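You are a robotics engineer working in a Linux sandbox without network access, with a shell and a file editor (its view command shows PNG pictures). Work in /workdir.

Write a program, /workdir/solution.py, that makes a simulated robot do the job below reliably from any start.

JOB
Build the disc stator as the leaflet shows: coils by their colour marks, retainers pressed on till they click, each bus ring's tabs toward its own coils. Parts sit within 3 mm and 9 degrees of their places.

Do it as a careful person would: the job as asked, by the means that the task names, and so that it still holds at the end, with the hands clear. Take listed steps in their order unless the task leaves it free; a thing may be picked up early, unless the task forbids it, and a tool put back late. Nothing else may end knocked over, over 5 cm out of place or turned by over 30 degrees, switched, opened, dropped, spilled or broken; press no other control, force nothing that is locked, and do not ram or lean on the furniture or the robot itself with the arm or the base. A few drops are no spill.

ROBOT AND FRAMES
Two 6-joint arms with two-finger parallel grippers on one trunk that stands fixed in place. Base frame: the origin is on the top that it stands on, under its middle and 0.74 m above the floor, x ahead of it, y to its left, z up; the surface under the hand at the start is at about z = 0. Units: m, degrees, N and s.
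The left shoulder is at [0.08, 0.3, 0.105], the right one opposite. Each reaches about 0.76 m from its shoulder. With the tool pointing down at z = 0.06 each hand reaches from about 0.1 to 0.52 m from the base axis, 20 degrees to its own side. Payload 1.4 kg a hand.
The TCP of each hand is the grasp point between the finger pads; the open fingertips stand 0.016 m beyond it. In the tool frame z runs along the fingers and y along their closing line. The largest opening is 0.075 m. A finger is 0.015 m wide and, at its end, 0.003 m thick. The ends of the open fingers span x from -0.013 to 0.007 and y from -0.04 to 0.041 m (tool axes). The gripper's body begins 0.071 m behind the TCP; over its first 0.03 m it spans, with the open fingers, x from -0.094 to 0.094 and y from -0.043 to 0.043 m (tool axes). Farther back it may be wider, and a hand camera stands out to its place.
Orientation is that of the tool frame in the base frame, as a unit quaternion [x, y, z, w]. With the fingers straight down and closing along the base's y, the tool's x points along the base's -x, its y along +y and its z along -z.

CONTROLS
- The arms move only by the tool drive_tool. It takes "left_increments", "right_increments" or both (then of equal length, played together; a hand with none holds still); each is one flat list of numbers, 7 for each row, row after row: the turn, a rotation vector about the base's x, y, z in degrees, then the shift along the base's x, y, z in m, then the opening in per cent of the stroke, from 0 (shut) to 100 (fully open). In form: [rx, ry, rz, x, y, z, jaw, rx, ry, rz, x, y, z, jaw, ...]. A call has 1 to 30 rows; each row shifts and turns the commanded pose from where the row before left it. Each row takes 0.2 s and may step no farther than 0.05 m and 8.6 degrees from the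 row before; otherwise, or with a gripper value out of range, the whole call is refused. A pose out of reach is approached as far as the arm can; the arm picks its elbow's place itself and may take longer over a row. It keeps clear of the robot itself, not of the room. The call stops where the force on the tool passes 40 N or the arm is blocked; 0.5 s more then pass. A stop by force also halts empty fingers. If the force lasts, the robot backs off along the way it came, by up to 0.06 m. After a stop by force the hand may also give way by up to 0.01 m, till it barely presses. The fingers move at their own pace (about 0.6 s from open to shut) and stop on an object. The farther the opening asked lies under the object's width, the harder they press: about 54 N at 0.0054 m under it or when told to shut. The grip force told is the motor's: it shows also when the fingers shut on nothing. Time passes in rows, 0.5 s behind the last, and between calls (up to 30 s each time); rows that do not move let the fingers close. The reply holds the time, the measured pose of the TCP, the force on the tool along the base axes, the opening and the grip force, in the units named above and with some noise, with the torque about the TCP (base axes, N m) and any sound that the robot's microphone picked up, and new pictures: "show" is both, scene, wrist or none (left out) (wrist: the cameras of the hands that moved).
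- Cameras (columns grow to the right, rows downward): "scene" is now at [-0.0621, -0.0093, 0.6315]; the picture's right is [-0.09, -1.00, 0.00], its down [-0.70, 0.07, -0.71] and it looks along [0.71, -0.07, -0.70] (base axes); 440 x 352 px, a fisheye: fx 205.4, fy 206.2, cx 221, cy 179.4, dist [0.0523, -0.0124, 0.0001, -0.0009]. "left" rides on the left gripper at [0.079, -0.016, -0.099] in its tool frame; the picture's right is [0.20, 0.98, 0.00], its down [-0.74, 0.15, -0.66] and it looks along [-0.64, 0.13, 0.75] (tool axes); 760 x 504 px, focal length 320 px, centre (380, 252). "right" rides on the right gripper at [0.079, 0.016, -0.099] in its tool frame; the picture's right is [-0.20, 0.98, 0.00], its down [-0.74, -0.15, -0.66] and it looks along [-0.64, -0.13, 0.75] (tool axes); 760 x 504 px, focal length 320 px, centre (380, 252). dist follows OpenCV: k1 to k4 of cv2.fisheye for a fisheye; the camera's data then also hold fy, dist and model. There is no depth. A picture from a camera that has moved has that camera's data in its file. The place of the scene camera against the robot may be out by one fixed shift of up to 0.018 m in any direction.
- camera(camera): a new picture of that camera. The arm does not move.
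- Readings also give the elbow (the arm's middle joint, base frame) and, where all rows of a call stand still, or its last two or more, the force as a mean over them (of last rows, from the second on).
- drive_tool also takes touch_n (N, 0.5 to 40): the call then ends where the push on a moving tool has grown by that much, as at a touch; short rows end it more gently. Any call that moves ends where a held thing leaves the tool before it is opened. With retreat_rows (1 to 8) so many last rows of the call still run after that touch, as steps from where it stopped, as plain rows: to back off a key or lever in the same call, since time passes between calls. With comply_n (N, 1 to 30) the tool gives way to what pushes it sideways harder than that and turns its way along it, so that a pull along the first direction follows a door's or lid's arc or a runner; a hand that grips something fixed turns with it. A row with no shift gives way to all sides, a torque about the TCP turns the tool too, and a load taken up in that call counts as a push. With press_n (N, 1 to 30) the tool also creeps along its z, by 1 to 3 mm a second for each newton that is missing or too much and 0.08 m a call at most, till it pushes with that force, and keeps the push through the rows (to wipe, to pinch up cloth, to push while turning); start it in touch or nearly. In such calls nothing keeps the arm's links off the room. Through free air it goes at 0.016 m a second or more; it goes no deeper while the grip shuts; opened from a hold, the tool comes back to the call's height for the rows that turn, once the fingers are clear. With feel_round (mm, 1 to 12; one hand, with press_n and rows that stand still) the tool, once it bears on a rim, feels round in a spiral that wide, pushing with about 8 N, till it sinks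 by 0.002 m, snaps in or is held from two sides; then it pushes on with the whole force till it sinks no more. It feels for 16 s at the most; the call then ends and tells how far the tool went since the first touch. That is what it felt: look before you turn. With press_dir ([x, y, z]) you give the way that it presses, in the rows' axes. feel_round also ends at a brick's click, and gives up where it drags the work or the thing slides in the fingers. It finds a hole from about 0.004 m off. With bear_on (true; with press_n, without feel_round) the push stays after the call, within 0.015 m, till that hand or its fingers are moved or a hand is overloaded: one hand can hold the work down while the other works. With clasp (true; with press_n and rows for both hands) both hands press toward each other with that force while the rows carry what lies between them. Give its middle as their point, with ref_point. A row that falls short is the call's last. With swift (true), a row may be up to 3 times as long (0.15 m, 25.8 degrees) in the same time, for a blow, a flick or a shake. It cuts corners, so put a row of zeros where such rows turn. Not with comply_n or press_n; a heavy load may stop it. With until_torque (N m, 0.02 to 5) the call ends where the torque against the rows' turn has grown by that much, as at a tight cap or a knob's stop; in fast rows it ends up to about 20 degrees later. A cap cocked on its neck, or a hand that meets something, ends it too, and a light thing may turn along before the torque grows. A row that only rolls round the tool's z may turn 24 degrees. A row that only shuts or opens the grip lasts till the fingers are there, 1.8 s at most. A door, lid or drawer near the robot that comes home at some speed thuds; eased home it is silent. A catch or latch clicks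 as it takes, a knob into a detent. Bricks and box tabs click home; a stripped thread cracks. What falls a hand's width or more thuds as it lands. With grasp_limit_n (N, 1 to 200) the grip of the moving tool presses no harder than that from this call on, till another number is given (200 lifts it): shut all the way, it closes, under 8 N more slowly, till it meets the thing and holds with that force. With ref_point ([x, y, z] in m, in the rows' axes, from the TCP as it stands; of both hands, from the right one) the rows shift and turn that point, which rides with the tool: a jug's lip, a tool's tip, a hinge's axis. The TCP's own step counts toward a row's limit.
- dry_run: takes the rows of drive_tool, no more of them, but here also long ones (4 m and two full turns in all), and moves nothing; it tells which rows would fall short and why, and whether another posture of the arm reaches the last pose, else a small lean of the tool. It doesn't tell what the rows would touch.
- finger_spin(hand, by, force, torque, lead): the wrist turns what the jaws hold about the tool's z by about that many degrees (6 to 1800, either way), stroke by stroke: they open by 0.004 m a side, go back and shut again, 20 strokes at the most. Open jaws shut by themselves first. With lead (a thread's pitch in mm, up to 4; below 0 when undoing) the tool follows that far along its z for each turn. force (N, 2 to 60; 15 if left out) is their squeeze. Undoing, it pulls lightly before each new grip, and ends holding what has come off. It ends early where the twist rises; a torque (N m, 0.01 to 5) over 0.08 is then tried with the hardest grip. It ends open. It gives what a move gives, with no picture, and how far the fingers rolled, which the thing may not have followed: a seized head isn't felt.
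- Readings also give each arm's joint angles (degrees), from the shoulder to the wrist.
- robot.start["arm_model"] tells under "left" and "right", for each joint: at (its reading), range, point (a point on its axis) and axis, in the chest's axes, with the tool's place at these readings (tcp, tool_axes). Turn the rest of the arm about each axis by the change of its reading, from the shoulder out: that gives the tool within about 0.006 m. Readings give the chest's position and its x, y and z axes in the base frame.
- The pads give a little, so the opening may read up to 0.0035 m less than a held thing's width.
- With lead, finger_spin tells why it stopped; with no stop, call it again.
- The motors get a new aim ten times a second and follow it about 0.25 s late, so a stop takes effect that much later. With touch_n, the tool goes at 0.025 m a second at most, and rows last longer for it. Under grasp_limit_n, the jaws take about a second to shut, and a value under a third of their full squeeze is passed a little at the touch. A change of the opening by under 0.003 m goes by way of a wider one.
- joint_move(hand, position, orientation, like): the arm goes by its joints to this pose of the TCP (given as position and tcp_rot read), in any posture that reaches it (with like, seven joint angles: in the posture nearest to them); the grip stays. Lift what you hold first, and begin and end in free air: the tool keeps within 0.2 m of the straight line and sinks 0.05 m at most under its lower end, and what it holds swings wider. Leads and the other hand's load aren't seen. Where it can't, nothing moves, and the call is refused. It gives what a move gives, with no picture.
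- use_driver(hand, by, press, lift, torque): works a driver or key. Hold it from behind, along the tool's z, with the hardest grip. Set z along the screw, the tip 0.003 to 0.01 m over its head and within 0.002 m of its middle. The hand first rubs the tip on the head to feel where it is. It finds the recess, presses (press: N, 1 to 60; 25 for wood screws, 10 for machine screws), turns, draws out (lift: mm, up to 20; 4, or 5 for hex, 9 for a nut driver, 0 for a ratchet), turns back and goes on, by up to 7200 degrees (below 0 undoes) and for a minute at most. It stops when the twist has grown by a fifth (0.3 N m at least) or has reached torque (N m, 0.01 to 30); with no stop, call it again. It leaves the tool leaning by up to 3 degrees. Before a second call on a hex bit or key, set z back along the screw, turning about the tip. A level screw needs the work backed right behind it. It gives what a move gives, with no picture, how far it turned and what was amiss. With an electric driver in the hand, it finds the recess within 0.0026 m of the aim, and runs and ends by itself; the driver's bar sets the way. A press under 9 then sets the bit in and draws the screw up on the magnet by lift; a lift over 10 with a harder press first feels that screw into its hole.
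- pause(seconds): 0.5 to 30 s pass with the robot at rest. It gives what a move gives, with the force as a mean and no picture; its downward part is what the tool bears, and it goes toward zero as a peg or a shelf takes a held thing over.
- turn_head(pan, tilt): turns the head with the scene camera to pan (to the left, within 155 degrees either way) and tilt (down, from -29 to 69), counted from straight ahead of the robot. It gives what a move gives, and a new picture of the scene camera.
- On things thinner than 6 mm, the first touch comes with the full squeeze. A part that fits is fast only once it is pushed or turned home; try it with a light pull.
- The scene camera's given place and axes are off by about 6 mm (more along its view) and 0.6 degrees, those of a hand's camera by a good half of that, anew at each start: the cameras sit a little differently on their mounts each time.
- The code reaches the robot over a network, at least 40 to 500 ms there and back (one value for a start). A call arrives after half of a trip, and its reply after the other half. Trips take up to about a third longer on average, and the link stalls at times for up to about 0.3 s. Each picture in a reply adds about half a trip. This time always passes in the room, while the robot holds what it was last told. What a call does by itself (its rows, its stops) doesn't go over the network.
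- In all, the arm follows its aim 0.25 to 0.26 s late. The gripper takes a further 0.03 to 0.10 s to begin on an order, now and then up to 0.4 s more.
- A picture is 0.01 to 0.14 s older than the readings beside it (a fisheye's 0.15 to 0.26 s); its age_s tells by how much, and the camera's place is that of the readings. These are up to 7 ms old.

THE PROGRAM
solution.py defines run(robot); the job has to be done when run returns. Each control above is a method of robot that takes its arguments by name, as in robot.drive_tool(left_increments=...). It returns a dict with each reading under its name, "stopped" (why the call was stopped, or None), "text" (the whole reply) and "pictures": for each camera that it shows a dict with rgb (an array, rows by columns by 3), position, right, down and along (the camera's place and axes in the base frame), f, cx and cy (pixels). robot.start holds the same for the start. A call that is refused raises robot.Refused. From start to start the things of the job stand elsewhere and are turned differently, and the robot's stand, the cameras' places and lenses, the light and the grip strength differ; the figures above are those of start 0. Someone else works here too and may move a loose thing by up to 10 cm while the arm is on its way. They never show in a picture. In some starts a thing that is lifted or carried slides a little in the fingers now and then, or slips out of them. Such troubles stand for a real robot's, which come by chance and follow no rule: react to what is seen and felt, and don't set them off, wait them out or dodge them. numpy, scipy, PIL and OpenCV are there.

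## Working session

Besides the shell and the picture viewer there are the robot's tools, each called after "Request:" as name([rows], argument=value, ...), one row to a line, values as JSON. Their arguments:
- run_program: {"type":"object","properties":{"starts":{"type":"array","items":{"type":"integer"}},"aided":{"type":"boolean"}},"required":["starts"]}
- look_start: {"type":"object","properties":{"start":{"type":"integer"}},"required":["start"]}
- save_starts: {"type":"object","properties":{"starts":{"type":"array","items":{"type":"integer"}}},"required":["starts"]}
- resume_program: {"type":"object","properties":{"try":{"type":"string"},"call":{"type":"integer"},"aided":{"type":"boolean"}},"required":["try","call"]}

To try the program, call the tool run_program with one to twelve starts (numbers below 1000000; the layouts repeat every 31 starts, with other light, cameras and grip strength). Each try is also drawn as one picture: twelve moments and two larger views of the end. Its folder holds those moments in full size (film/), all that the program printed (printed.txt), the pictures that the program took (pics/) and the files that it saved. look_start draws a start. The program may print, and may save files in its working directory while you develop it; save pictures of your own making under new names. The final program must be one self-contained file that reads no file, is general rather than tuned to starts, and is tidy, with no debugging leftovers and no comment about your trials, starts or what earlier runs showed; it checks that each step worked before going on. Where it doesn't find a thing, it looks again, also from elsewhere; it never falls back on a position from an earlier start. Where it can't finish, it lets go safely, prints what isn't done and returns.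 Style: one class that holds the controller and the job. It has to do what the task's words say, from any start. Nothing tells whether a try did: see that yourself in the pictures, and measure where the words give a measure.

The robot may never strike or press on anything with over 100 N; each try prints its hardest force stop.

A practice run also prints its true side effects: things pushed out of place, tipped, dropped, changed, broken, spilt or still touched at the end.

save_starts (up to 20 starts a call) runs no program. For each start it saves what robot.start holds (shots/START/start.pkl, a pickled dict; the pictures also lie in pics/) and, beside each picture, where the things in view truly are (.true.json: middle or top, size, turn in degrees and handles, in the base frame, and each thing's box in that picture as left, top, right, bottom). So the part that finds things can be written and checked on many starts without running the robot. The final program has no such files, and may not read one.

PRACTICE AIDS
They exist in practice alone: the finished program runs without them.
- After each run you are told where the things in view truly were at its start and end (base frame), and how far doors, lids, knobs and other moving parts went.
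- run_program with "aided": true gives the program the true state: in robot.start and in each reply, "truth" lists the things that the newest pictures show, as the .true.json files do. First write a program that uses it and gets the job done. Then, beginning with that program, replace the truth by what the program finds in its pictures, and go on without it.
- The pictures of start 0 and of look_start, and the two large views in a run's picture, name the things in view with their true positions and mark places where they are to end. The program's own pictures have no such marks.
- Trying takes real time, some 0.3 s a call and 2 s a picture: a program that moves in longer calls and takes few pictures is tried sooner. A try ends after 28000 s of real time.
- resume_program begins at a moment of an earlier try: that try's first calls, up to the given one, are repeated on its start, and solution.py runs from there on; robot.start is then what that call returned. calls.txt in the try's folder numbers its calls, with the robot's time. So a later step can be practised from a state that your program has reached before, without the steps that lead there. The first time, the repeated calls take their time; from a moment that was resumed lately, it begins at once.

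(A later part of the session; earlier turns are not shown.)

View /workdir/runs/017_start12/film.png

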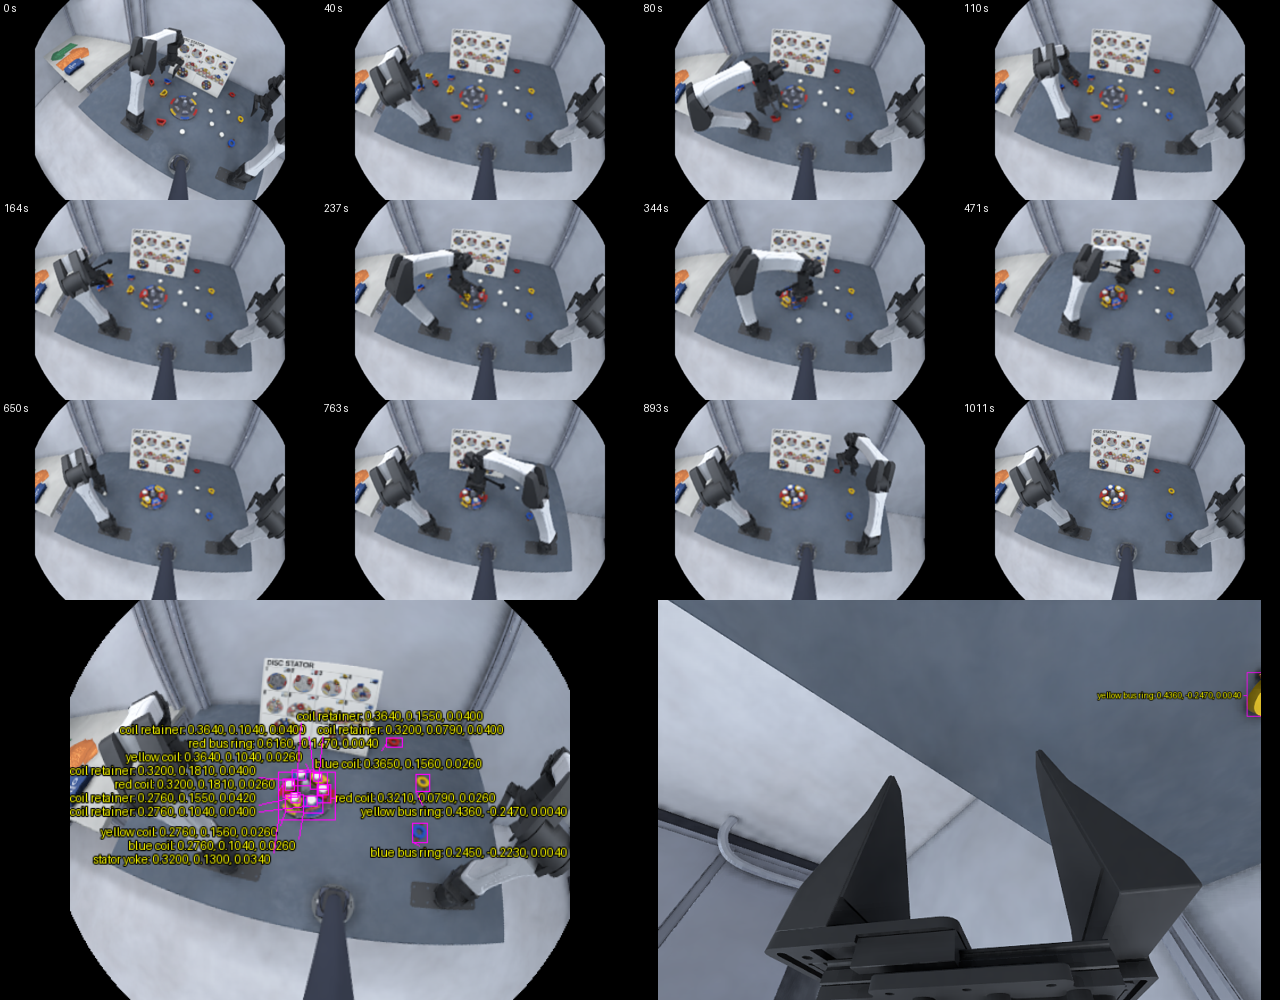

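```bash
cd /workdir/runs; awk '/Fitted a blue coil/{n++} n>=2' 017_start12/dbg.txt | awk '/Fitted a retainer/{n++} n<5' | grep -v "notice" | cut -c1-170 | head -150
```

```text
Fitted a blue coil.
#187 t=355.1 choose left retainer [173.5  63.7   6.8  -1.2   0.5] pitch 0 w 0.028 cost 1.0 cpu 2.5
  #189 refind [174.6  63.    8.8  -0.9   1. ] tool [173.1  63.7  60.9  88.8 179.8] cpu 0.2
  #192 refind [174.8  62.7   7.4  -0.7   1.4] tool [176.6  67.1  26.   89.  178.7] cpu 0.2
  #194 refind [173.5  62.7   8.5  -1.    1.6] tool [175.4  63.6  21.4  88.8 178.7] cpu 0.2
  #197 held [ 0.07 -0.38  0.13 -0.08 -0.23  0.02] 0.93 66 w 0.0266 
#197 insert left seat [  25.6   44.3   40.2 -120.     0. ] held [ -0.1   0.6  12.4  89.6 179.7]
  #199 held [ 0.02 -0.12 -0.28  0.1  -0.21  0.  ] 0.90 63 w 0.0266 
     #199 yoke [327.1 129.6  -0.2  89.8   0.1] 0.72 427 ERR [-1.2  -3.95 20.46 -0.38 -0.32  1.22]  cpu 0.1
  #201 held [-0.01 -0.09 -0.15 -0.04 -0.13  0.  ] 0.99 69 w 0.0266 
     #201 yoke [327.1 129.7  -0.3  89.9   0.1] 0.74 407 ERR [ 0.52  0.36  9.12 -0.04  0.29  0.01]  cpu 0.0
  #202 {'touch_n': 6} F [-1.0, 0.0, 2.0] z 0.0509 w 0.0266 stopped in row 7 (left hand): TOUCH
  #203 held [-0.    0.02  0.01 -0.11 -0.11  0.  ] 0.94 66 w 0.0266 
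     #203 yoke [327.1 130.   -0.2  90.    0. ] 0.75 406 ERR [ 0.31 -0.65  1.01 -0.6   0.22  0.21]  cpu 0.0
  #204 {'touch_n': 12} F [-1.5, 0.2, 3.9] z 0.0506 w 0.0266 heard: snap | stopped in row 4 (left hand): TOUCH
  #207 CHECK True 0.93 99 [ 0.07  0.25  2.33  0.25  0.06 -0.03]
Fitted a retainer.
#207 t=386.8 choose left retainer [304.  -70.8   1.    2.4   0.6] pitch -0 w 0.028 cost 1.0 cpu 2.3
  #209 refind [305.  -72.6   8.9   2.3   0.3] tool [ 301.3  -70.7   61.5 -148.   179.9] cpu 0.7
  #212 refind [305.9 -71.4   8.8   2.8   0.5] tool [ 304.   -73.2   23.2 -147.5  179.9] cpu 0.2
  #215 held [ 0.13  0.27  0.04  0.06 -0.    0.  ] 0.97 68 w 0.0266 
#215 insert left seat [ 51.2   0.   40.2 135.    0. ] held [  -2.1   -1.5   13.7 -150.3  179.6]
  #217 held [ 0.02  0.11 -0.04  0.2   0.06 -0.  ] 0.94 66 w 0.0266 
     #217 yoke [326.5 129.5  -0.4  90.1   0.5] 0.71 350 ERR [-1.39  0.29 21.3   0.31  0.    0.24]  cpu 0.0
  #219 held [ 0.06 -0.05 -0.12 -0.01  0.06 -0.  ] 0.91 64 w 0.0266 
     #219 yoke [326.2 128.8  -0.5  89.8   0.8] 0.73 336 ERR [-0.67 -0.08  9.96 -0.12  0.82  0.18]  cpu 0.0
  #220 {'touch_n': 6} F [0.1, 0.1, -0.6] z 0.0555 w 0.0266 stopped in row 5 (left hand): TOUCH
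  #221 held [ 0.05 -0.   -0.06 -0.01  0.02 -0.  ] 0.97 68 w 0.0266 
     #221 yoke [326.6 129.9  -0.4  90.    0.7] 0.71 322 ERR [ 0.73  0.16  4.69 -0.19  0.51  0.04]  cpu 0.0
  #223 held [-0.05 -0.01 -0.02 -0.01  0.08 -0.  ] 0.92 65 w 0.0266 
     #223 yoke [326.7 130.   -0.2  90.    0.7] 0.74 360 ERR [ 0.46 -0.01 13.6  -0.18  0.61  0.06]  cpu 0.1
  #225 held [0.03 0.07 0.   0.1  0.02 0.  ] 0.91 64 w 0.0266 
     #225 yoke [326.6 129.7  -0.4  89.9   0.8] 0.73 342 ERR [-0.05 -0.47 11.93  0.09  0.51  0.2 ]  cpu 0.0
  #226 {'touch_n': 6} F [0.2, -0.7, 3.1] z 0.057 w 0.0266 stopped in row 5 (left hand): TOUCH
  #227 held [ 0.04 -0.02 -0.08 -0.07 -0.02 -0.  ] 0.94 66 w 0.0266 
     #227 yoke [326.4 129.6  -0.4  90.    0.8] 0.72 322 ERR [-1.34 -0.02  6.42  0.2   0.53  0.16]  cpu 0.0
  #229 held [-0.02  0.1   0.02  0.17 -0.02  0.  ] 0.94 66 w 0.0266 
     #229 yoke [326.3 128.9  -0.1  89.9   0.7] 0.74 346 ERR [-1.49  0.7  12.52  0.25  0.39  0.13]  cpu 0.0
  #231 held [ 0.03 -0.01 -0.04  0.06  0.01  0.  ] 0.93 65 w 0.0266 
     #231 yoke [326.2 128.9  -0.5  89.9   0.8] 0.73 340 ERR [-0.44 -1.44 11.41 -0.14  0.18  0.17]  cpu 0.0
  #233 held [ 0.01 -0.02 -0.01  0.01  0.    0.  ] 0.94 66 w 0.0266 
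     #233 yoke [325.7 128.6  -0.6  89.8   0.7] 0.72 339 ERR [-0.16  0.01 10.94  0.23  0.03 -0.16]  cpu 0.0
  #234 {'touch_n': 6} F [-1.1, 0.2, -0.8] z 0.0506 w 0.0266 heard: snap | stopped in row 7 (left hand): TOUCH
  #237 CHECK True 0.97 103 [ 0.09  0.47  0.63 -0.23  0.49 -0.1 ]
Fitted a retainer.
survey
  #239 look [163.7 391.3  12.    0.    0. ] 0 None
  #241 look [462.7 106.9  12.    0.    0. ] 0 None
leaflet [536.6 166.9   0.   -6.2   0. ] 
    unknown thing[201.6 775.6  16.    0.    0. ] 
    red bus ring[ 617.3 -154.5    3.3  114.6    0.4] 
    retainer[ 267.7 -149.     2.3    0.2    0.5] 
    yellow bus ring[ 436.6 -253.4    2.2    6.     0.4] 
    blue bus ring[ 246.  -225.9    3.   160.2    0.2] 
    retainer[ 446.6 -149.     5.3   -0.7    0.6] 
    retainer[390.7 -34.    5.7  -0.3   0.2] 
    retainer[462.1 107.8   6.1  -0.    0.9]
#243 t=456.2 choose left retainer [462.1 107.8   6.1  -0.    0.9] pitch -0 w 0.028 cost 0.9 cpu 1.6
     #245 yoke [326.5 129.8  -0.1  90.1   0.4] 0.57 226  NOT SEEN cpu 0.3
  #245 refind [462.5 108.6   6.8   0.2   0.8] tool [463.2 110.8  60.8  59.8 179.8] cpu 0.4
  #248 refind [461.7 107.5   5.6   0.2   0.9] tool [464.8 108.8  23.3  60.2 179.4] cpu 0.4
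  #250 refind [460.9 106.9   5.6   0.4   0.8] tool [461.5 110.2  18.3  60.2 179.2] cpu 0.4
  #253 held [-0.04 -0.37  0.04 -0.   -0.26  0.  ] 0.94 67 w 0.0268 
#253 insert left seat [ -25.6   44.3   40.2 -120.     0. ] held [  1.3   2.6  13.   59.8 179.4]
  #255 held [ 0.02 -0.09 -0.14  0.04 -0.11  0.  ] 0.97 68 w 0.0268 
     #255 yoke [328.3 129.7   1.1  90.6   0.5] 0.68 312 ERR [-5.07 -3.54 20.77 -0.59  0.19 -0.85]  cpu 0.3
  #257 held [-0.05 -0.06 -0.08 -0.06  0.01 -0.  ] 0.97 68 w 0.0268 
     #257 yoke [327.3 128.7   1.1  90.3   0.6] 0.64 294 ERR [ 0.47  1.43  9.17 -0.09  0.08 -0.07]  cpu 0.3
  #259 held [ 0.   -0.09 -0.09 -0.09  0.01 -0.  ] 0.96 67 w 0.0268 
     #259 yoke [327.3 128.7   1.1  90.3   0.6] 0.60 274 ERR [ 0.07  0.11  8.94 -0.15  0.09 -0.15] NOT SEEN cpu 0.3
Planning afresh for a retainer: the yoke is not made out.
#259 insert left seat [ -25.6   44.3   40.2 -120.     0. ] held [  1.4   2.9  13.3  59.8 179.4]
  #261 held [ 0.03 -0.12 -0.14 -0.04 -0.1  -0.  ] 0.97 69 w 0.0268 
     #261 yoke [327.3 128.7   1.1  90.3   0.6] 0.58 287 ERR [ 1.3   1.37 18.56 -0.25  0.02  0.31] NOT SEEN cpu 0.3
Planning afresh for a retainer: the yoke is not made out.
#261 set down
  spot [290.  460.    5.9 155.1   0. ] -> [290.  460.    5.9 155.1   0. ] pitch 1 cost 1.0 cpu 0.8
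  #263 held [-0.06  0.05  0.14 -0.29  0.03 -0.  ] 1.00 70 w 0.0268 
  #265 {'touch_n': 4} F [-0.5, -0.2, 0.4] z 0.0176 w 0.0268 stopped in row 11 (left hand): TOUCH
#269 t=508.8 choose left retainer [288.3 461.3   6.1 155.1   1.1] pitch 1 w 0.028 cost 1.0 cpu 1.4
  #271 refind [288.3 460.8   5.8 154.7   1.2] tool [ 287.2  461.    61.  -114.9  179.7] cpu 0.1
  #274 refind [288.6 461.2   5.1 154.7   1.5] tool [ 287.1  459.5   21.1 -115.   178.7] cpu 0.1
  #276 refind [289.  460.2   5.7 154.9   1.3] tool [ 287.9  458.9   18.5 -115.3  178.6] cpu 0.1
  #279 held [ 0.12 -0.06 -0.08 -0.15 -0.1  -0.  ] 0.97 69 w 0.0267 
#279 insert left seat [ -25.6   44.3   40.2 -150.     0. ] held [ -0.1   1.5  12.8  89.7 179.9]
  #282 held [ 0.05 -0.04 -0.25  0.17 -0.07  0.  ] 0.86 60 w 0.0267 
     #282 yoke [327.3 128.7   1.1  90.3   0.6] 0.58 286 ERR [-0.51  1.18 19.84 -0.62 -0.08  0.28] NOT SEEN cpu 0.3
Planning afresh for a retainer: the yoke is not made out.
#282 insert left seat [ -25.6   44.3   40.2 -150.     0. ] held [ -0.2   1.6  13.   89.7 179.8]
  #284 held [ 0.03 -0.04 -0.15  0.13 -0.17 -0.  ] 0.83 58 w 0.0267 
     #284 yoke [327.3 128.7   1.1  90.3   0.6] 0.59 287 ERR [-0.28  0.83 17.16 -0.21 -0.36 -0.08] NOT SEEN cpu 0.3
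Planning afresh for a retainer: the yoke is not made out.
#284 set down
  spot [290.  460.    5.9 125.1   0. ] -> [290.  460.    5.9 125.1   0. ] pitch 0 cost 1.0 cpu 0.8
  #286 held [-0.1  -0.07  0.25 -0.45  0.    0.  ] 0.99 70 w 0.0267 
  #288 {'touch_n': 4} F [-0.6, 0.6, 2.2] z 0.0178 w 0.0267 stopped in row 11 (left hand): TOUCH
#292 t=558.5 choose left retainer [288.8 460.1   6.5 125.1   1. ] pitch 1 w 0.028 cost 1.0 cpu 1.2
  #294 refind [289.  459.9   5.8 125.    1. ] tool [ 286.8  459.1   61.4 -144.9  179.6] cpu 0.1
  #297 refind [289.4 459.4   5.6 125.    1.2] tool [ 288.3  459.1   22.2 -145.1  179.1] cpu 0.1
  #299 refind [289.6 459.2   5.8 125.    1.3] tool [ 287.7  457.9   19.6 -144.8  178.9] cpu 0.1
  #302 held [ 0.17  0.1  -0.18  0.   -0.19  0.01] 0.94 66 w 0.0267 
#302 insert left seat [ -25.6   44.3   40.2 -150.     0. ] held [ -0.2   2.3  13.4  90.2 179.8]
  #305 held [ 0.04 -0.06 -0.17  0.16 -0.08  0.  ] 0.94 66 w 0.0267 
     #305 yoke [327.3 128.7   1.1  90.3   0.6] 0.55 272 ERR [ 1.18  1.19 19.8  -0.47 -0.19  0.07] NOT SEEN cpu 0.4
Planning afresh for a retainer: the yoke is not made out.
#305 insert left seat [ -25.6   44.3   40.2 -150.     0. ] held [ -0.2   2.4  13.6  90.2 179.9]
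  #307 held [ 0.03 -0.05 -0.14  0.08 -0.13  0.  ] 0.84 59 w 0.0267 
     #307 yoke [327.3 128.7   1.1  90.3   0.6] 0.57 278 ERR [ 0.33  0.3  19.28 -0.38 -0.37 -0.05] NOT SEEN cpu 0.3
Planning afresh for a retainer: the yoke is not made out.
#307 set down
  spot [290.  460.    5.9 124.6   0. ] -> [290.  460.    5.9 124.6   0. ] pitch -0 cost 1.0 cpu 0.8
  #309 held [-0.07 -0.    0.12 -0.19 -0.09  0.  ] 0.97 68 w 0.0267 
  #311 {'touch_n': 4} F [0.7, -0.1, 1.7] z 0.0181 w 0.0267 stopped in row 12 (left hand): TOUCH
#315 t=606.3 choose left retainer [288.1 461.3   6.5 124.6   1. ] pitch 1 w 0.028 cost 1.0 cpu 1.4
  #317 refind [288.6 460.9   6.1 124.6   1. ] tool [ 286.2  459.8   59.6 -145.1  179.9] cpu 0.1
  #320 refind [288.3 461.5   5.5 124.4   1. ] tool [ 287.4  460.6   21.9 -145.4  179.2] cpu 0.7
  #322 refind [288.3 460.7   5.8 124.4   1.2] tool [ 287.6  460.8   20.4 -145.5  178.8] cpu 0.1
  #325 held [ 0.1  -0.22 -0.22  0.3  -0.17  0.03] 0.99 71 w 0.0269 
#325 insert left seat [ -25.6   44.3   40.2 -150.     0. ] held [ -0.1   0.7  14.3  90.1 179.8]
  #327 held [ 0.04 -0.12 -0.21  0.07 -0.21  0.  ] 0.94 68 w 0.0269 
     #327 yoke [327.9 129.3   0.8  90.5   0.5] 0.64 315 ERR [-0.52  0.56 19.41 -0.56 -0.25  0.41]  cpu 0.3
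  #329 held [-0.03 -0.02 -0.04 -0.02 -0.16 -0.  ] 0.96 69 w 0.0269 
     #329 yoke [327.9 129.3   0.8  90.5   0.5] 0.59 276 ERR [ 0.43 -0.32 10.56  0.06 -0.18 -0.2 ] NOT SEEN cpu 0.3
Planning afresh for a retainer: the yoke is not made out.
#329 insert left seat [ -25.6   44.3   40.2 -150.     0. ] held [  0.    0.9  14.5  90.1 179.4]
  #331 held [ 0.08  0.01 -0.05  0.09 -0.16 -0.  ] 0.93 67 w 0.0269 
     #331 yoke [327.9 129.3   0.8  90.5   0.5] 0.54 263 ERR [ 0.42  0.93 17.83 -0.24 -0.1   0.16] NOT SEEN cpu 0.3
Planning afresh for a retainer: the yoke is not made out.
#331 set down
  spot [290.  460.    5.9 124.7   0. ] -> [290.  460.    5.9 124.7   0. ] pitch 0 cost 1.0 cpu 0.9
  #333 held [-0.   -0.1  -0.07 -0.02 -0.09  0.  ] 0.97 70 w 0.0269 
  #335 {'touch_n': 4} F [0.4, 0.2, 0.7] z 0.0193 w 0.0269 stopped in row 11 (left hand): TOUCH
#339 t=655.4 choose left retainer [289.6 461.2   6.1 125.    1.2] pitch 1 w 0.028 cost 1.0 cpu 1.3
  #341 refind [289.5 461.3   5.8 124.7   0.9] tool [ 287.6  460.4   61.6 -144.8  179.4] cpu 0.1
  #344 refind [289.6 461.1   5.8 124.9   0.8] tool [ 288.9  460.8   22.8 -145.3  178.8] cpu 0.1
  #346 refind [290.1 460.7   5.8 125.    0.9] tool [ 288.6  460.2   18.9 -145.   179.3] cpu 0.1
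  #349 held [ 0.15 -0.08 -0.14  0.04 -0.21  0.01] 0.97 70 w 0.0269 
#349 insert left seat [ -25.6   44.3   40.2 -135.     0. ] held [ -0.2   1.5  12.9  89.9 179.7]
  #351 held [-0.02 -0.03  0.01 -0.07 -0.14  0.  ] 0.93 67 w 0.0269 
     #351 yoke [327.8 129.3   0.8  90.5   0.4] 0.65 328 ERR [ 0.3  -0.2  21.48 -0.71  0.14  0.61]  cpu 0.3
  #353 held [ 0.03  0.02  0.03 -0.12 -0.18 -0.  ] 0.93 67 w 0.0269 
     #353 yoke [327.1 128.5   1.1  90.3   0.4] 0.66 322 ERR [ 0.19  0.9   9.51 -0.2  -0.21  0.26]  cpu 0.0
  #355 held [ 0.02  0.03  0.05 -0.03 -0.1  -0.  ] 0.92 65 w 0.0269 
     #355 yoke [327.2 128.5   1.2  90.2   0.5] 0.65 320 ERR [-0.14  0.79  7.92 -0.03  0.12 -0.22]  cpu 0.3
  #357 held [-0.    0.02  0.06 -0.07 -0.13 -0.  ] 0.93 66 w 0.0269 
     #357 yoke [327.5 129.2   1.   90.4   0.5] 0.64 311 ERR [ 0.71 -0.28 11.19 -0.15 -0.35 -0.42]  cpu 0.3
  #358 {'touch_n': 6} F [-0.2, -0.4, 0.4] z 0.0507 w 0.0269 heard: snap | stopped in row 7 (left hand): TOUCH
     #361 yoke [327.5 129.2   1.   90.4   0.5] 0.60 318  NOT SEEN cpu 0.4
  #361 CHECK True 0.80 82 [ 0.12 -0.35  1.28  0.45 -1.04  0.05]
Fitted a retainer.
```

```bash
cd /workdir/runs; grep -B8 -A8 "Planning" 017_start2/dbg.txt | cut -c1-200
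```

```text
#269 look [329.9  81.7  -0.8  89.2   0.2] 80 retainer
#271 look [581.  300.5  16.    0.    0. ] -80 retainer
#273 look [637.9 317.   16.    0.    0. ] -80 retainer
#275 look [329.9  81.7  -0.8  89.2   0.2] -80 retainer
  #277 notice cpu 1.9 +retainer[258.8  88.3  28.  -13.5  67.2]
#277 t=489.6 choose left retainer [258.8  88.3  28.  -13.5  67.2] pitch 35 w 0.028 cost 14.5 cpu 0.6
     #279 yoke [330.   79.7  -0.4  88.9   0.6] 0.58 328  NOT SEEN cpu 0.3
    #279 notice cpu 1.2 -retainer[258.8  88.3  28.  -13.5  67.2]
Planning afresh for a retainer: it is no longer as it lay.
#279 look [258.8  88.3  28.  -13.5  67.2] 0 retainer
  #281 notice cpu 0.8 +blue bus ring[ 136.4 -205.2    3.3   59.1    0.4]
survey
  #283 look [ 84.6 422.3  12.    0.    0. ] 0 None
  #284 {} F [0.2, 0.2, -1.3] z 0.1095 w 0.0749 left hand out of reach, approached as far as the arm can: row 21 (row 21: the arm would meet the robot's body; short by 0.009 m and 0.0 degrees)
  #285 look [ 230.7 -235.8   12.     0.     0. ] 0 None
    #288 notice cpu 1.3 +retainer[ 233.2 -235.3    5.9   -0.1    0.8]
  #288 look [ 157.  -415.6   12.     0.     0. ] 0 None
--
    retainer[ 208.4 -106.8    3.     2.5    0.8] 
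    retainer[198.8 -23.2   3.3  -2.3   0.2] 
    retainer[321.2 -64.6   2.7   2.4   0.9] 
    red bus ring[ 374.  -270.6   -0.5  149.4    1.1]
#294 look [330.2  81.2  -0.5  89.2   0.2] 0 retainer
  #297 notice cpu 2.1 +retainer[286.8  20.9  26.  -18.7  73.1]
#297 t=539.2 choose right retainer [286.8  20.9  26.  -18.7  73.1] pitch 35 w 0.028 cost 17.5 cpu 0.7
    #300 notice cpu 1.3 -retainer[286.8  20.9  26.  -18.7  73.1]
Planning afresh for a retainer: it is no longer as it lay.
#300 look [286.8  20.9  26.  -18.7  73.1] 0 retainer
  #303 notice cpu 2.1 +blue bus ring[ 137.5 -205.5    4.8   58.8    0.9] +retainer[ 231.8 -234.4    6.9    0.7    1.4]
#303 t=559.5 choose left retainer [200.3 -18.4   8.1  -2.4   0.9] pitch 0 w 0.028 cost 1.0 cpu 1.3
  #305 refind [200.4 -20.6   9.1  -1.9   1.4] tool [201.7 -16.5  60.7  87.9 179.6] cpu 0.3
  #308 refind [200.1 -21.4   8.3  -1.8   1.2] tool [201.3 -19.5  25.3  88.3 178.3] cpu 0.3
  #310 refind [198.8 -22.3   8.3  -1.6   1.3] tool [199.4 -19.4  21.7  87.9 178.8] cpu 0.2
  #313 held [ 0.2  -0.23 -0.23  0.09 -0.07  0.  ] 0.94 65 w 0.0269 
#313 insert left seat [ 51.2   0.   40.2 -90.    0. ] held [ -0.1   2.7  13.2  89.6 179.6]
--
  #479 refind [ 134.7 -206.7   11.5   58.7    1.7] tool [ 139.7 -201.1   32.3   58.7  154.2] cpu 0.6
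    #481 notice cpu 0.6 +unknown thing[ -83.  -219.5   16.     0.     0. ]
  #481 refind [ 133.6 -206.8   10.7   58.6    1.6] tool [ 138.2 -201.7   29.9   58.6  154.5] cpu 0.6
    #483 notice cpu 0.1 -unknown thing[ -83.  -219.5   16.     0.     0. ]
  #483 refind [ 132.3 -206.7   10.4   58.7    1.6] tool [ 138.3 -202.    26.6   58.5  155. ] cpu 0.1
    #485 notice cpu 1.1 -retainer[ -86.1 -169.    15.    14.9   91. ] +unknown thing[ -78.3 -168.8   16.     0.     0. ]
  #485 refind [ 131.6 -206.5   10.    58.6    1.6] tool [ 138.4 -202.2   25.2   58.3  155.6] cpu 1.1
  #487 refind [ 130.8 -206.6   10.9   58.4    1.7] tool [ 137.8 -202.5   25.9   58.2  155.3] cpu 0.6
Planning afresh for a blue bus ring: the fingers do not get around it.
#488 t=862.4 choose right blue bus ring [ 130.8 -206.6   10.9   58.4    1.7] pitch -32 w 0.044 cost 22.0 cpu 0.2
  #492 refind [ 138.6 -207.6    6.3   60.7    0.6] tool [ 131.5 -203.4   60.  -121.1  150.1] cpu 0.5
  #495 refind [ 138.9 -207.6    6.4   60.6    0.9] tool [ 140.2 -204.    21.1 -119.8  150. ] cpu 0.1
  #498 held [-1.03 -0.07  0.12 -0.03  0.11  0.26] 0.86 102 w 0.0426 
#498 set down
  spot [200.  -20.    4.  -26.6   0. ] -> [200.  -20.    4.  -26.6   0. ] pitch -30 cost 5.0 cpu 2.0
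  #500 held [ 0.02 -0.03  0.13 -0.04 -0.14 -0.31] 0.97 114 w 0.0426 
     #500 yoke [329.9  76.5  -3.4  90.    0.8] 0.66 524 ERR [  63.89  152.92   27.4    -1.04   -0.64 -176.54]  cpu 0.1
```

```bash
cd /workdir/src; wc -l *.py; cat build.sh; cat a_geometry.py
```

```text
   329 a_geometry.py
   258 b_vision.py
   172 c_arm.py
  1416 core.py
   657 d_job.py
    81 debug.py
     6 exp_a.py
    26 exp_b.py
  2945 total
#!/bin/bash
cd /workdir/src
cat a_geometry.py b_vision.py c_arm.py d_job.py > core.py
if [ "$1" = final ]; then cp core.py ../solution.py; else cat core.py debug.py $1 > ../solution.py; fi
python3 -c "import ast;ast.parse(open('/workdir/solution.py').read())"
"""Builds the disc stator in the leaflet's order: six coils, six retainers, three bus rings.

Everything is located by fitting the edges of its shape to a hand-camera picture. The cameras are
calibrated on the fingers and the arms on the yoke, and each part is lined up with its seat in a
picture that shows both. Poses are 4x4 matrices in metres; shapes are drawn in millimetres.
"""
from contextlib import suppress
from functools import cache
from itertools import cycle, product
from types import SimpleNamespace as Record

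import cv2
import numpy as np
from scipy.optimize import least_squares
from scipy.spatial import ConvexHull
from scipy.spatial.transform import Rotation

MM = 1e-3
RED, YELLOW, BLUE, WHITE, COPPER, DARK, TABLE, PLAIN = range(8)
COLOURS = ('red', 'yellow', 'blue')
UP = np.array([0., 0, 1])


# ---------------------------------------------------------------- poses

def frame(turn=None, place=(0, 0, 0)):
    pose = np.eye(4)
    if turn is not None:
        pose[:3, :3] = turn
    pose[:3, 3] = place
    return pose


def inverse(pose):
    return frame(pose[:3, :3].T, -pose[:3, :3].T @ pose[:3, 3])


def apply(pose, points):
    return points @ pose[:3, :3].T + pose[:3, 3]


def spin(vector):
    return cv2.Rodrigues(np.array(vector, float))[0]


def nudge(step):
    """The pose of a shift and a rotation vector."""
    return frame(spin(step[3:]), step[:3])


def offset(first, second):
    """The shift and rotation vector that lead from one pose to another, in the first one's axes."""
    change = inverse(first) @ second
    return np.r_[change[:3, 3], Rotation.from_matrix(change[:3, :3]).as_rotvec()]


def flat(x=0, y=0, z=0, yaw=0):
    return frame(spin([0, 0, np.radians(yaw)]), (x, y, z))


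def aligning(start, end):
    """The least turn that takes one unit vector to another."""
    axis = np.cross(start, end) + (1e-9, 0, 0)
    return frame(spin(axis / np.linalg.norm(axis) * np.arccos(np.clip(np.dot(start, end), -1, 1))))


def raised(pose, height):
    return flat(z=height) @ pose


def bearing(vector):
    return np.degrees(np.arctan2(vector[1], vector[0]))


def levelled(pose):
    return flat(*pose[:2, 3], yaw=bearing(pose[:2, 0]))


def apart(first, second):
    return np.linalg.norm(first[:2, 3] - second[:2, 3])


def distance(first, second):
    return np.linalg.norm(first[:3, 3] - second[:3, 3])


def alike(first, second, shift, degrees):
    """Whether two poses differ by less than that along and about each axis."""
    return (np.abs(offset(first, second)) < np.repeat([shift, np.radians(degrees)], 3)).all()


def pointing(heading, pitch=0, lean=0):
    """A tool with its fingers down, its camera looking along the heading."""
    turn = Rotation.from_euler('ZYX', [heading, -pitch, lean], degrees=True).as_matrix()
    return frame(turn @ np.diag([-1, 1, -1]))


def grid(step, *spans):
    """Shifts along x, y and z, up to the given spans either way."""
    axes = [np.arange(-(span // step), span // step + 1) * step for span in spans]
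    return np.stack(np.meshgrid(*axes), -1).reshape(-1, 3)


# ---------------------------------------------------------------- shapes

def arc(radius, start, end, count):
    angles = np.radians(np.linspace(start, end, count))
    return np.c_[np.cos(angles), np.sin(angles)] * radius


def polygon(radius, sides):
    return arc(radius, 0, 360, sides + 1)[:-1]


def trapezoid(inner, outer, short, long):
    return np.array([[inner, -short], [outer, -long], [outer, long], [inner, short]])


def rounded(corners, width, count):
    """The outline that keeps the given distance from a convex polygon."""
    sides = np.roll(corners, -1, axis=0) - corners
    outward = [bearing(side) - 90 for side in sides]
    return np.vstack([corner + arc(width, start, start + (end - start) % 360, count)
                      for corner, start, end in zip(corners, np.roll(outward, 1), outward)])


def lifted(outline, *heights):
    return np.vstack([np.c_[outline, np.full(len(outline), height)] for height in heights]) * MM


def solid(*corners):
    """A convex body, as its bounding planes."""
    return np.unique(ConvexHull(np.vstack(corners)).equations.round(6), axis=0)


def prism(outline, bottom, top):
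    return solid(lifted(outline, bottom, top))


def edges(corners, counts, shade, plane=UP, closed=True, sharp=1, trim=0.12, side=0, face=0):
    """Samples of an outline. Each row holds a point, the directions along and out of the outline, two
    directions that must face the camera for it to show, the shade inside, and how far that shade ends
    there. Side is 1 for the near and -1 for the far side; face is 1 or -1 for above or below the plane."""
    ends = np.roll(corners, -1, axis=0)[:len(corners) - (not closed)]
    rows = []
    for start, end, count in zip(corners, ends, np.broadcast_to(counts, len(ends))):
        along = (end - start) / np.linalg.norm(end - start)
        out = np.cross(along, plane) / np.linalg.norm(np.cross(along, plane))
        ways = np.r_[along, out - side * face * (sharp > 0) * UP, side * out, face * UP]
        for share in np.linspace(trim, 1 - trim, count) if count > 1 else [0.5] * count:
            rows.append(np.r_[start + share * (end - start), ways, shade, sharp])
    return np.array(rows)


def flanks(outline, heights, shade, sharp=1):
    """Samples of the lines along which an upright wall turns out of sight."""
    normals = (np.roll(outline, -1, axis=0) - outline)[:, ::-1] * (1, -1)
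    normals = lifted(normals / np.linalg.norm(normals, axis=1, keepdims=True), 0) / MM
    return np.array([np.r_[corner * MM, height * MM, UP, (before + after) / 2, sign * before, -sign * after, shade, sharp]
                     for corner, before, after in zip(outline, np.roll(normals, 1, axis=0), normals)
                     for height, sign in product(heights, (1, -1))])


def moved(pose, rows):
    ways = rows[:, 3:15].reshape(-1, 4, 3) @ pose[:3, :3].T
    return np.c_[apply(pose, rows[:, :3]), ways.reshape(-1, 12), rows[:, 15:]]


def joined(things):
    """One shape made of several, given as shapes and poses."""
    return Record(edges=np.vstack([moved(pose, shape.edges) for shape, pose in things]),
                  bodies=[planes @ inverse(pose) for shape, pose in things for planes in shape.bodies],
                  patches=[apply(pose, patch) for shape, pose in things for patch in shape.patches])


PIN_RADIUS, DISC_TOP, TOOTH_TOP, PIN_TOP, HUB_TOP, POST_TOP = 51.15, 10, 34.27, 41, 37, 67.2
COIL_SEAT = 12.1
YOKE_RADIUS = 0.09
FLIP = frame(np.diag([1., -1, -1]))


def yoke_shape():
    """Tooth k lies at 60 k degrees, beside a mark of colour k modulo 3."""
    mark = lifted(np.vstack([arc(87.3, -17.97, 17.97, 17), arc(73.36, 17.97, -17.97, 15)]), DISC_TOP)
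    top, foot = lifted(trapezoid(44.25, 58.12, 10.2, 18.83), TOOTH_TOP), trapezoid(42.7, 59.5, 11.2, 20.5)
    tip = lifted(polygon(8.77, 6), POST_TOP)
    core = Record(edges=edges(tip, 4, PLAIN, sharp=0, trim=0.2), patches=[tip],
                  bodies=[prism(polygon(90, 24), 0, DISC_TOP - 1), prism(polygon(15.3, 12), DISC_TOP, HUB_TOP),
                          solid(lifted(polygon(11.6, 6), HUB_TOP, 60), tip)])
    tooth = [solid(lifted(foot, DISC_TOP, 29), top), prism(polygon(3.3, 8) + (PIN_RADIUS, 0), TOOTH_TOP, PIN_TOP)]
    sectors = [Record(edges=np.vstack([edges(mark, [1] * 16 + [6] + [1] * 14 + [6], k % 3, trim=0.18),
                                       edges(top, [5, 10, 5, 6], PLAIN, sharp=0)]), bodies=tooth, patches=[mark])
               for k in range(6)]
    return joined([(core, flat())] + [(sector, flat(yaw=60 * k)) for k, sector in enumerate(sectors)])


def leaflet_shape():
    """The board that leans back from its foot along the y axis."""
    face = np.array([[55, 210, 80], [0, 210, 0], [0, -210, 0], [55, -210, 80]]) * MM
    back = lifted(trapezoid(0, 193, 210, 210), 0), lifted(trapezoid(180, 193, 210, 210), 265)
    rows = edges(face, [6, 30, 6], WHITE, plane=(-80, 0, 55), closed=False, trim=0.04)
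    return Record(edges=rows, bodies=[solid(*back)], patches=[])


def finger_sections(width, side):
    """The four corners of one finger at each of its bends, from the tip up, in the tool's frame."""
    levels = [(16.03, 2.83, -5.91), (-10.95, 7.57, -27.15), (-46, 22.18, -58), (-70, 25, -80)]
    corners = np.array([[(6, thick, z), (6, 0, z), (far, 0, z), (far, thick, z)] for z, thick, far in levels])
    return (corners * MM + (0, width / 2, 0)) * (1, side, 1)


def finger_shape(width):
    rows, pieces = [], []
    for side in (-1, 1):
        sections = finger_sections(width, side)
        outer = edges(sections[:3, 0], [14, 20], DARK, (1, 0, 0), closed=False, trim=0.1)
        inner = edges(np.array([sections[0, 1], sections[0, 2], sections[1, 2]]), [4, 20], DARK, (0, 1, 0),
                      closed=False, trim=0.18)
        outer[:, 6:9], inner[:, 6:9] = (0, side, 0), (0, -side, 0)
        rows += [outer, inner]
        pieces += [np.vstack(sections[:2]), np.vstack(sections[1:])]
    bodies = [solid(piece) for piece in pieces] + [prism(trapezoid(-94, 10, 65, 65), -150, -70)]
    return Record(edges=np.vstack(rows), bodies=bodies, patches=pieces)


@cache
def finger_points(width):
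    """Points over the fingers, for checks of clearance."""
    points = []
    for sections in (finger_sections(width, side) for side in (-1, 1)):
        for low, high, count in zip(sections, sections[1:], (8, 5, 3)):
            slices = np.linspace(low, high, count)
            points += [np.linspace(slices[:, a], slices[:, b], 6).reshape(-1, 3) for a, b in ((0, 3), (1, 2))]
    return np.vstack(points)


HAND_POINTS = np.array(list(product((-94, -45, 10), (-65, -30, 0, 30, 65), (-71, -160)))
                       + [(x, y, z) for x, z in ((62, -115), (96, -85), (112, -103)) for y in (-42, 0, 42)]) * MM


def grips(axis, width, depth, centre=(0, 0, 0), cost=0):
    """The two ways to close on a part along an axis, with the fingertips so deep under the centre."""
    return [Record(axis=sign * np.array(axis, float), width=width * MM, depth=depth * MM, centre=np.array(centre) * MM,
                   cost=cost) for sign in (1, -1)]


def rest(up, turns, slack):
    """A way to lie on the table: what points up, how many turns it takes to get the part upright, and
    from how many degrees short of it the part tips into it."""
    return Record(up=np.array(up) / np.linalg.norm(up), turns=turns, slack=slack)


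def part_shape(name, shade, rows, pieces, signs, **facts):
    """A part, drawn about its middle. The first piece is its bulk; the signs are small features that
    tell its top from its bottom, each as a point, a radius and a contrast."""
    corners, bodies = np.vstack(pieces), [solid(piece) for piece in pieces]
    signs = np.array([np.r_[np.multiply(point, MM), UP, radius * MM, [0] * 9, contrast] for point, radius, contrast in signs])
    return Record(name=name, shade=shade, edges=np.vstack(rows), bodies=bodies, corners=corners, patches=[corners],
                  signs=Record(edges=signs.reshape(-1, 17), bodies=bodies[:1]), half=-corners[:, 2].min(),
                  radius=np.linalg.norm(corners, axis=1).max(), **facts)


def coil_shape(colour):
    """The long side lies toward +x; the leads stand on the short side."""
    window = trapezoid(-8.55, 8.55, 11.3, 21.05)
    rim, counts = rounded(window, 7.97, 4), [0, 0, 0, 9, 1, 1, 1, 18, 1, 1, 1, 9, 0, 0, 0, 10]
    rows = np.vstack([edges(lifted(rim, 11.6), counts, colour, trim=0.05, side=-1, face=1),
                      edges(lifted(rim, 9.9), counts, colour, trim=0.05, side=1, face=1),
                      edges(lifted(rim, -11.6), counts, colour, trim=0.05, side=1, face=1, sharp=0),
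                      edges(lifted(window[::-1], 11.6), [7, 14, 7, 8], colour, sharp=0, face=1),
                      flanks(rounded(window, 6.95, 7), (1, 3, 5, 7), COPPER)])
    leads = [lifted(polygon(1.4, 4) + (-14.5, y), 11.6, 19.4) for y in (-10.9, 10.9)]
    ways = grips((1, 0, 0), 33, 0.6) + grips((0, 1, 0), 58, 2, (8.55, 0, 0), 6)
    ways += grips(UP, 23.2, 4, (5, 19, 0), 6) + grips(UP, 23.2, 4, (5, -19, 0), 6)
    rests = [rest(UP, 0, 28), rest((-1, 0, 0), 1, 16), rest((1, 0, 0), 1, 10), rest((-0.235, 0, -0.972), 2, 0),
             rest((0.495, 0.869, 0), 2, 0), rest((0.495, -0.869, 0), 2, 0)]
    return part_shape(f'{COLOURS[colour]} coil', colour, [rows, moved(FLIP, rows)], [lifted(rim, -11.6, 11.6)] + leads,
                      [((-14.5, y, z), 2.2, 0.15) for y, z in product((-10.9, 10.9), (14, 15.5, 17))],
                      grips=ways, rests=rests, entry=TOOTH_TOP * MM, repeat=360)


def retainer_shape():
    """The hole for the pin is in its underside."""
    rim = polygon(13.82, 72)
    rows = np.vstack([edges(lifted(rim, 5.82), 1, WHITE, sharp=0.65, side=-1, face=1),
                      edges(lifted(rim, -5.82), 1, WHITE, sharp=0.65, side=1, face=1),
                      edges(lifted(polygon(13.9, 48), 5.2), 1, WHITE, sharp=0, side=1, face=1),
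                      flanks(polygon(14, 24), (1, 2.5, 4), WHITE, 0.65)])
    around = lifted(polygon(1, 12), 0) / MM
    rests = [rest(UP, 0, 30)] + [rest(up, 1, 4) for up in around] + [rest(-UP, 2, 0)]
    return part_shape('retainer', WHITE, [rows, moved(FLIP, rows)], [lifted(polygon(13.9, 24), -5.9, 5.9)],
                      [((0, 0, -6), 6, 0.5)], grips=[way for axis in around[:6] for way in grips(axis, 28, 1.9)],
                      rests=rests, entry=PIN_TOP * MM, repeat=15)


def ring_shape(colour):
    """The tabs lie along x, at two corners of the hexagonal hole. Both faces are alike."""
    rim, tab = polygon(22, 60), trapezoid(23, 32.9, 5.92, 5.92)
    rows = np.vstack([edges(lifted(rim, 3.95), 1, colour, side=-1, face=1),
                      edges(lifted(rim, 3.95), 1, colour, side=1, face=1, sharp=0),
                      edges(lifted(rim, -3.95), 1, colour, side=1, face=1),
                      edges(lifted(polygon(11.87, 6)[::-1], 3.95), 6, colour, sharp=0, trim=0.15, face=1)]
                     + [edges(lifted(end * tab, 0.22), 5, COPPER, closed=False, trim=0.2, face=1) for end in (1, -1)])
    ways = [way for x, y in arc(1, 60, 120, 3) for way in grips((x, y, 0), 44, 2.45, cost=6 * abs(x))]
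    return part_shape(f'{COLOURS[colour]} bus ring', colour, [rows, moved(FLIP, rows)],
                      [lifted(polygon(22, 24), -3.95, 3.95), lifted(np.vstack([tab, -tab]), -0.5, 0.5)], [],
                      grips=ways, rests=[rest(UP, 0, 30)], entry=POST_TOP * MM, repeat=180)


def standing(shape, pose):
    """The pose moved straight up or down till the part touches the table."""
    return raised(pose, -apply(pose, shape.corners)[:, 2].min())


def rest_of(shape, pose):
    """The way of lying on the table that a pose is close to, or None."""
    return next((rest for rest in shape.rests if pose[2, :3] @ rest.up > np.cos(np.radians(9))), None)


def settled(shape, pose):
    """A pose that is close to lying on the table, put exactly on it."""
    return standing(shape, pose @ aligning(rest_of(shape, pose).up, pose[2, :3]))


YOKE, LEAFLET, RETAINER = yoke_shape(), leaflet_shape(), retainer_shape()
COILS, RINGS = [coil_shape(colour) for colour in range(3)], [ring_shape(colour) for colour in range(3)]
LUMP = part_shape('unknown thing', None, [edges(lifted(polygon(24, 12), 16), 1, PLAIN)],
                  [lifted(polygon(24, 12), -16, 16)], [], rests=[])
COLUMN = Record(bodies=[prism(polygon(48, 12), 0, 450)], patches=[])
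```

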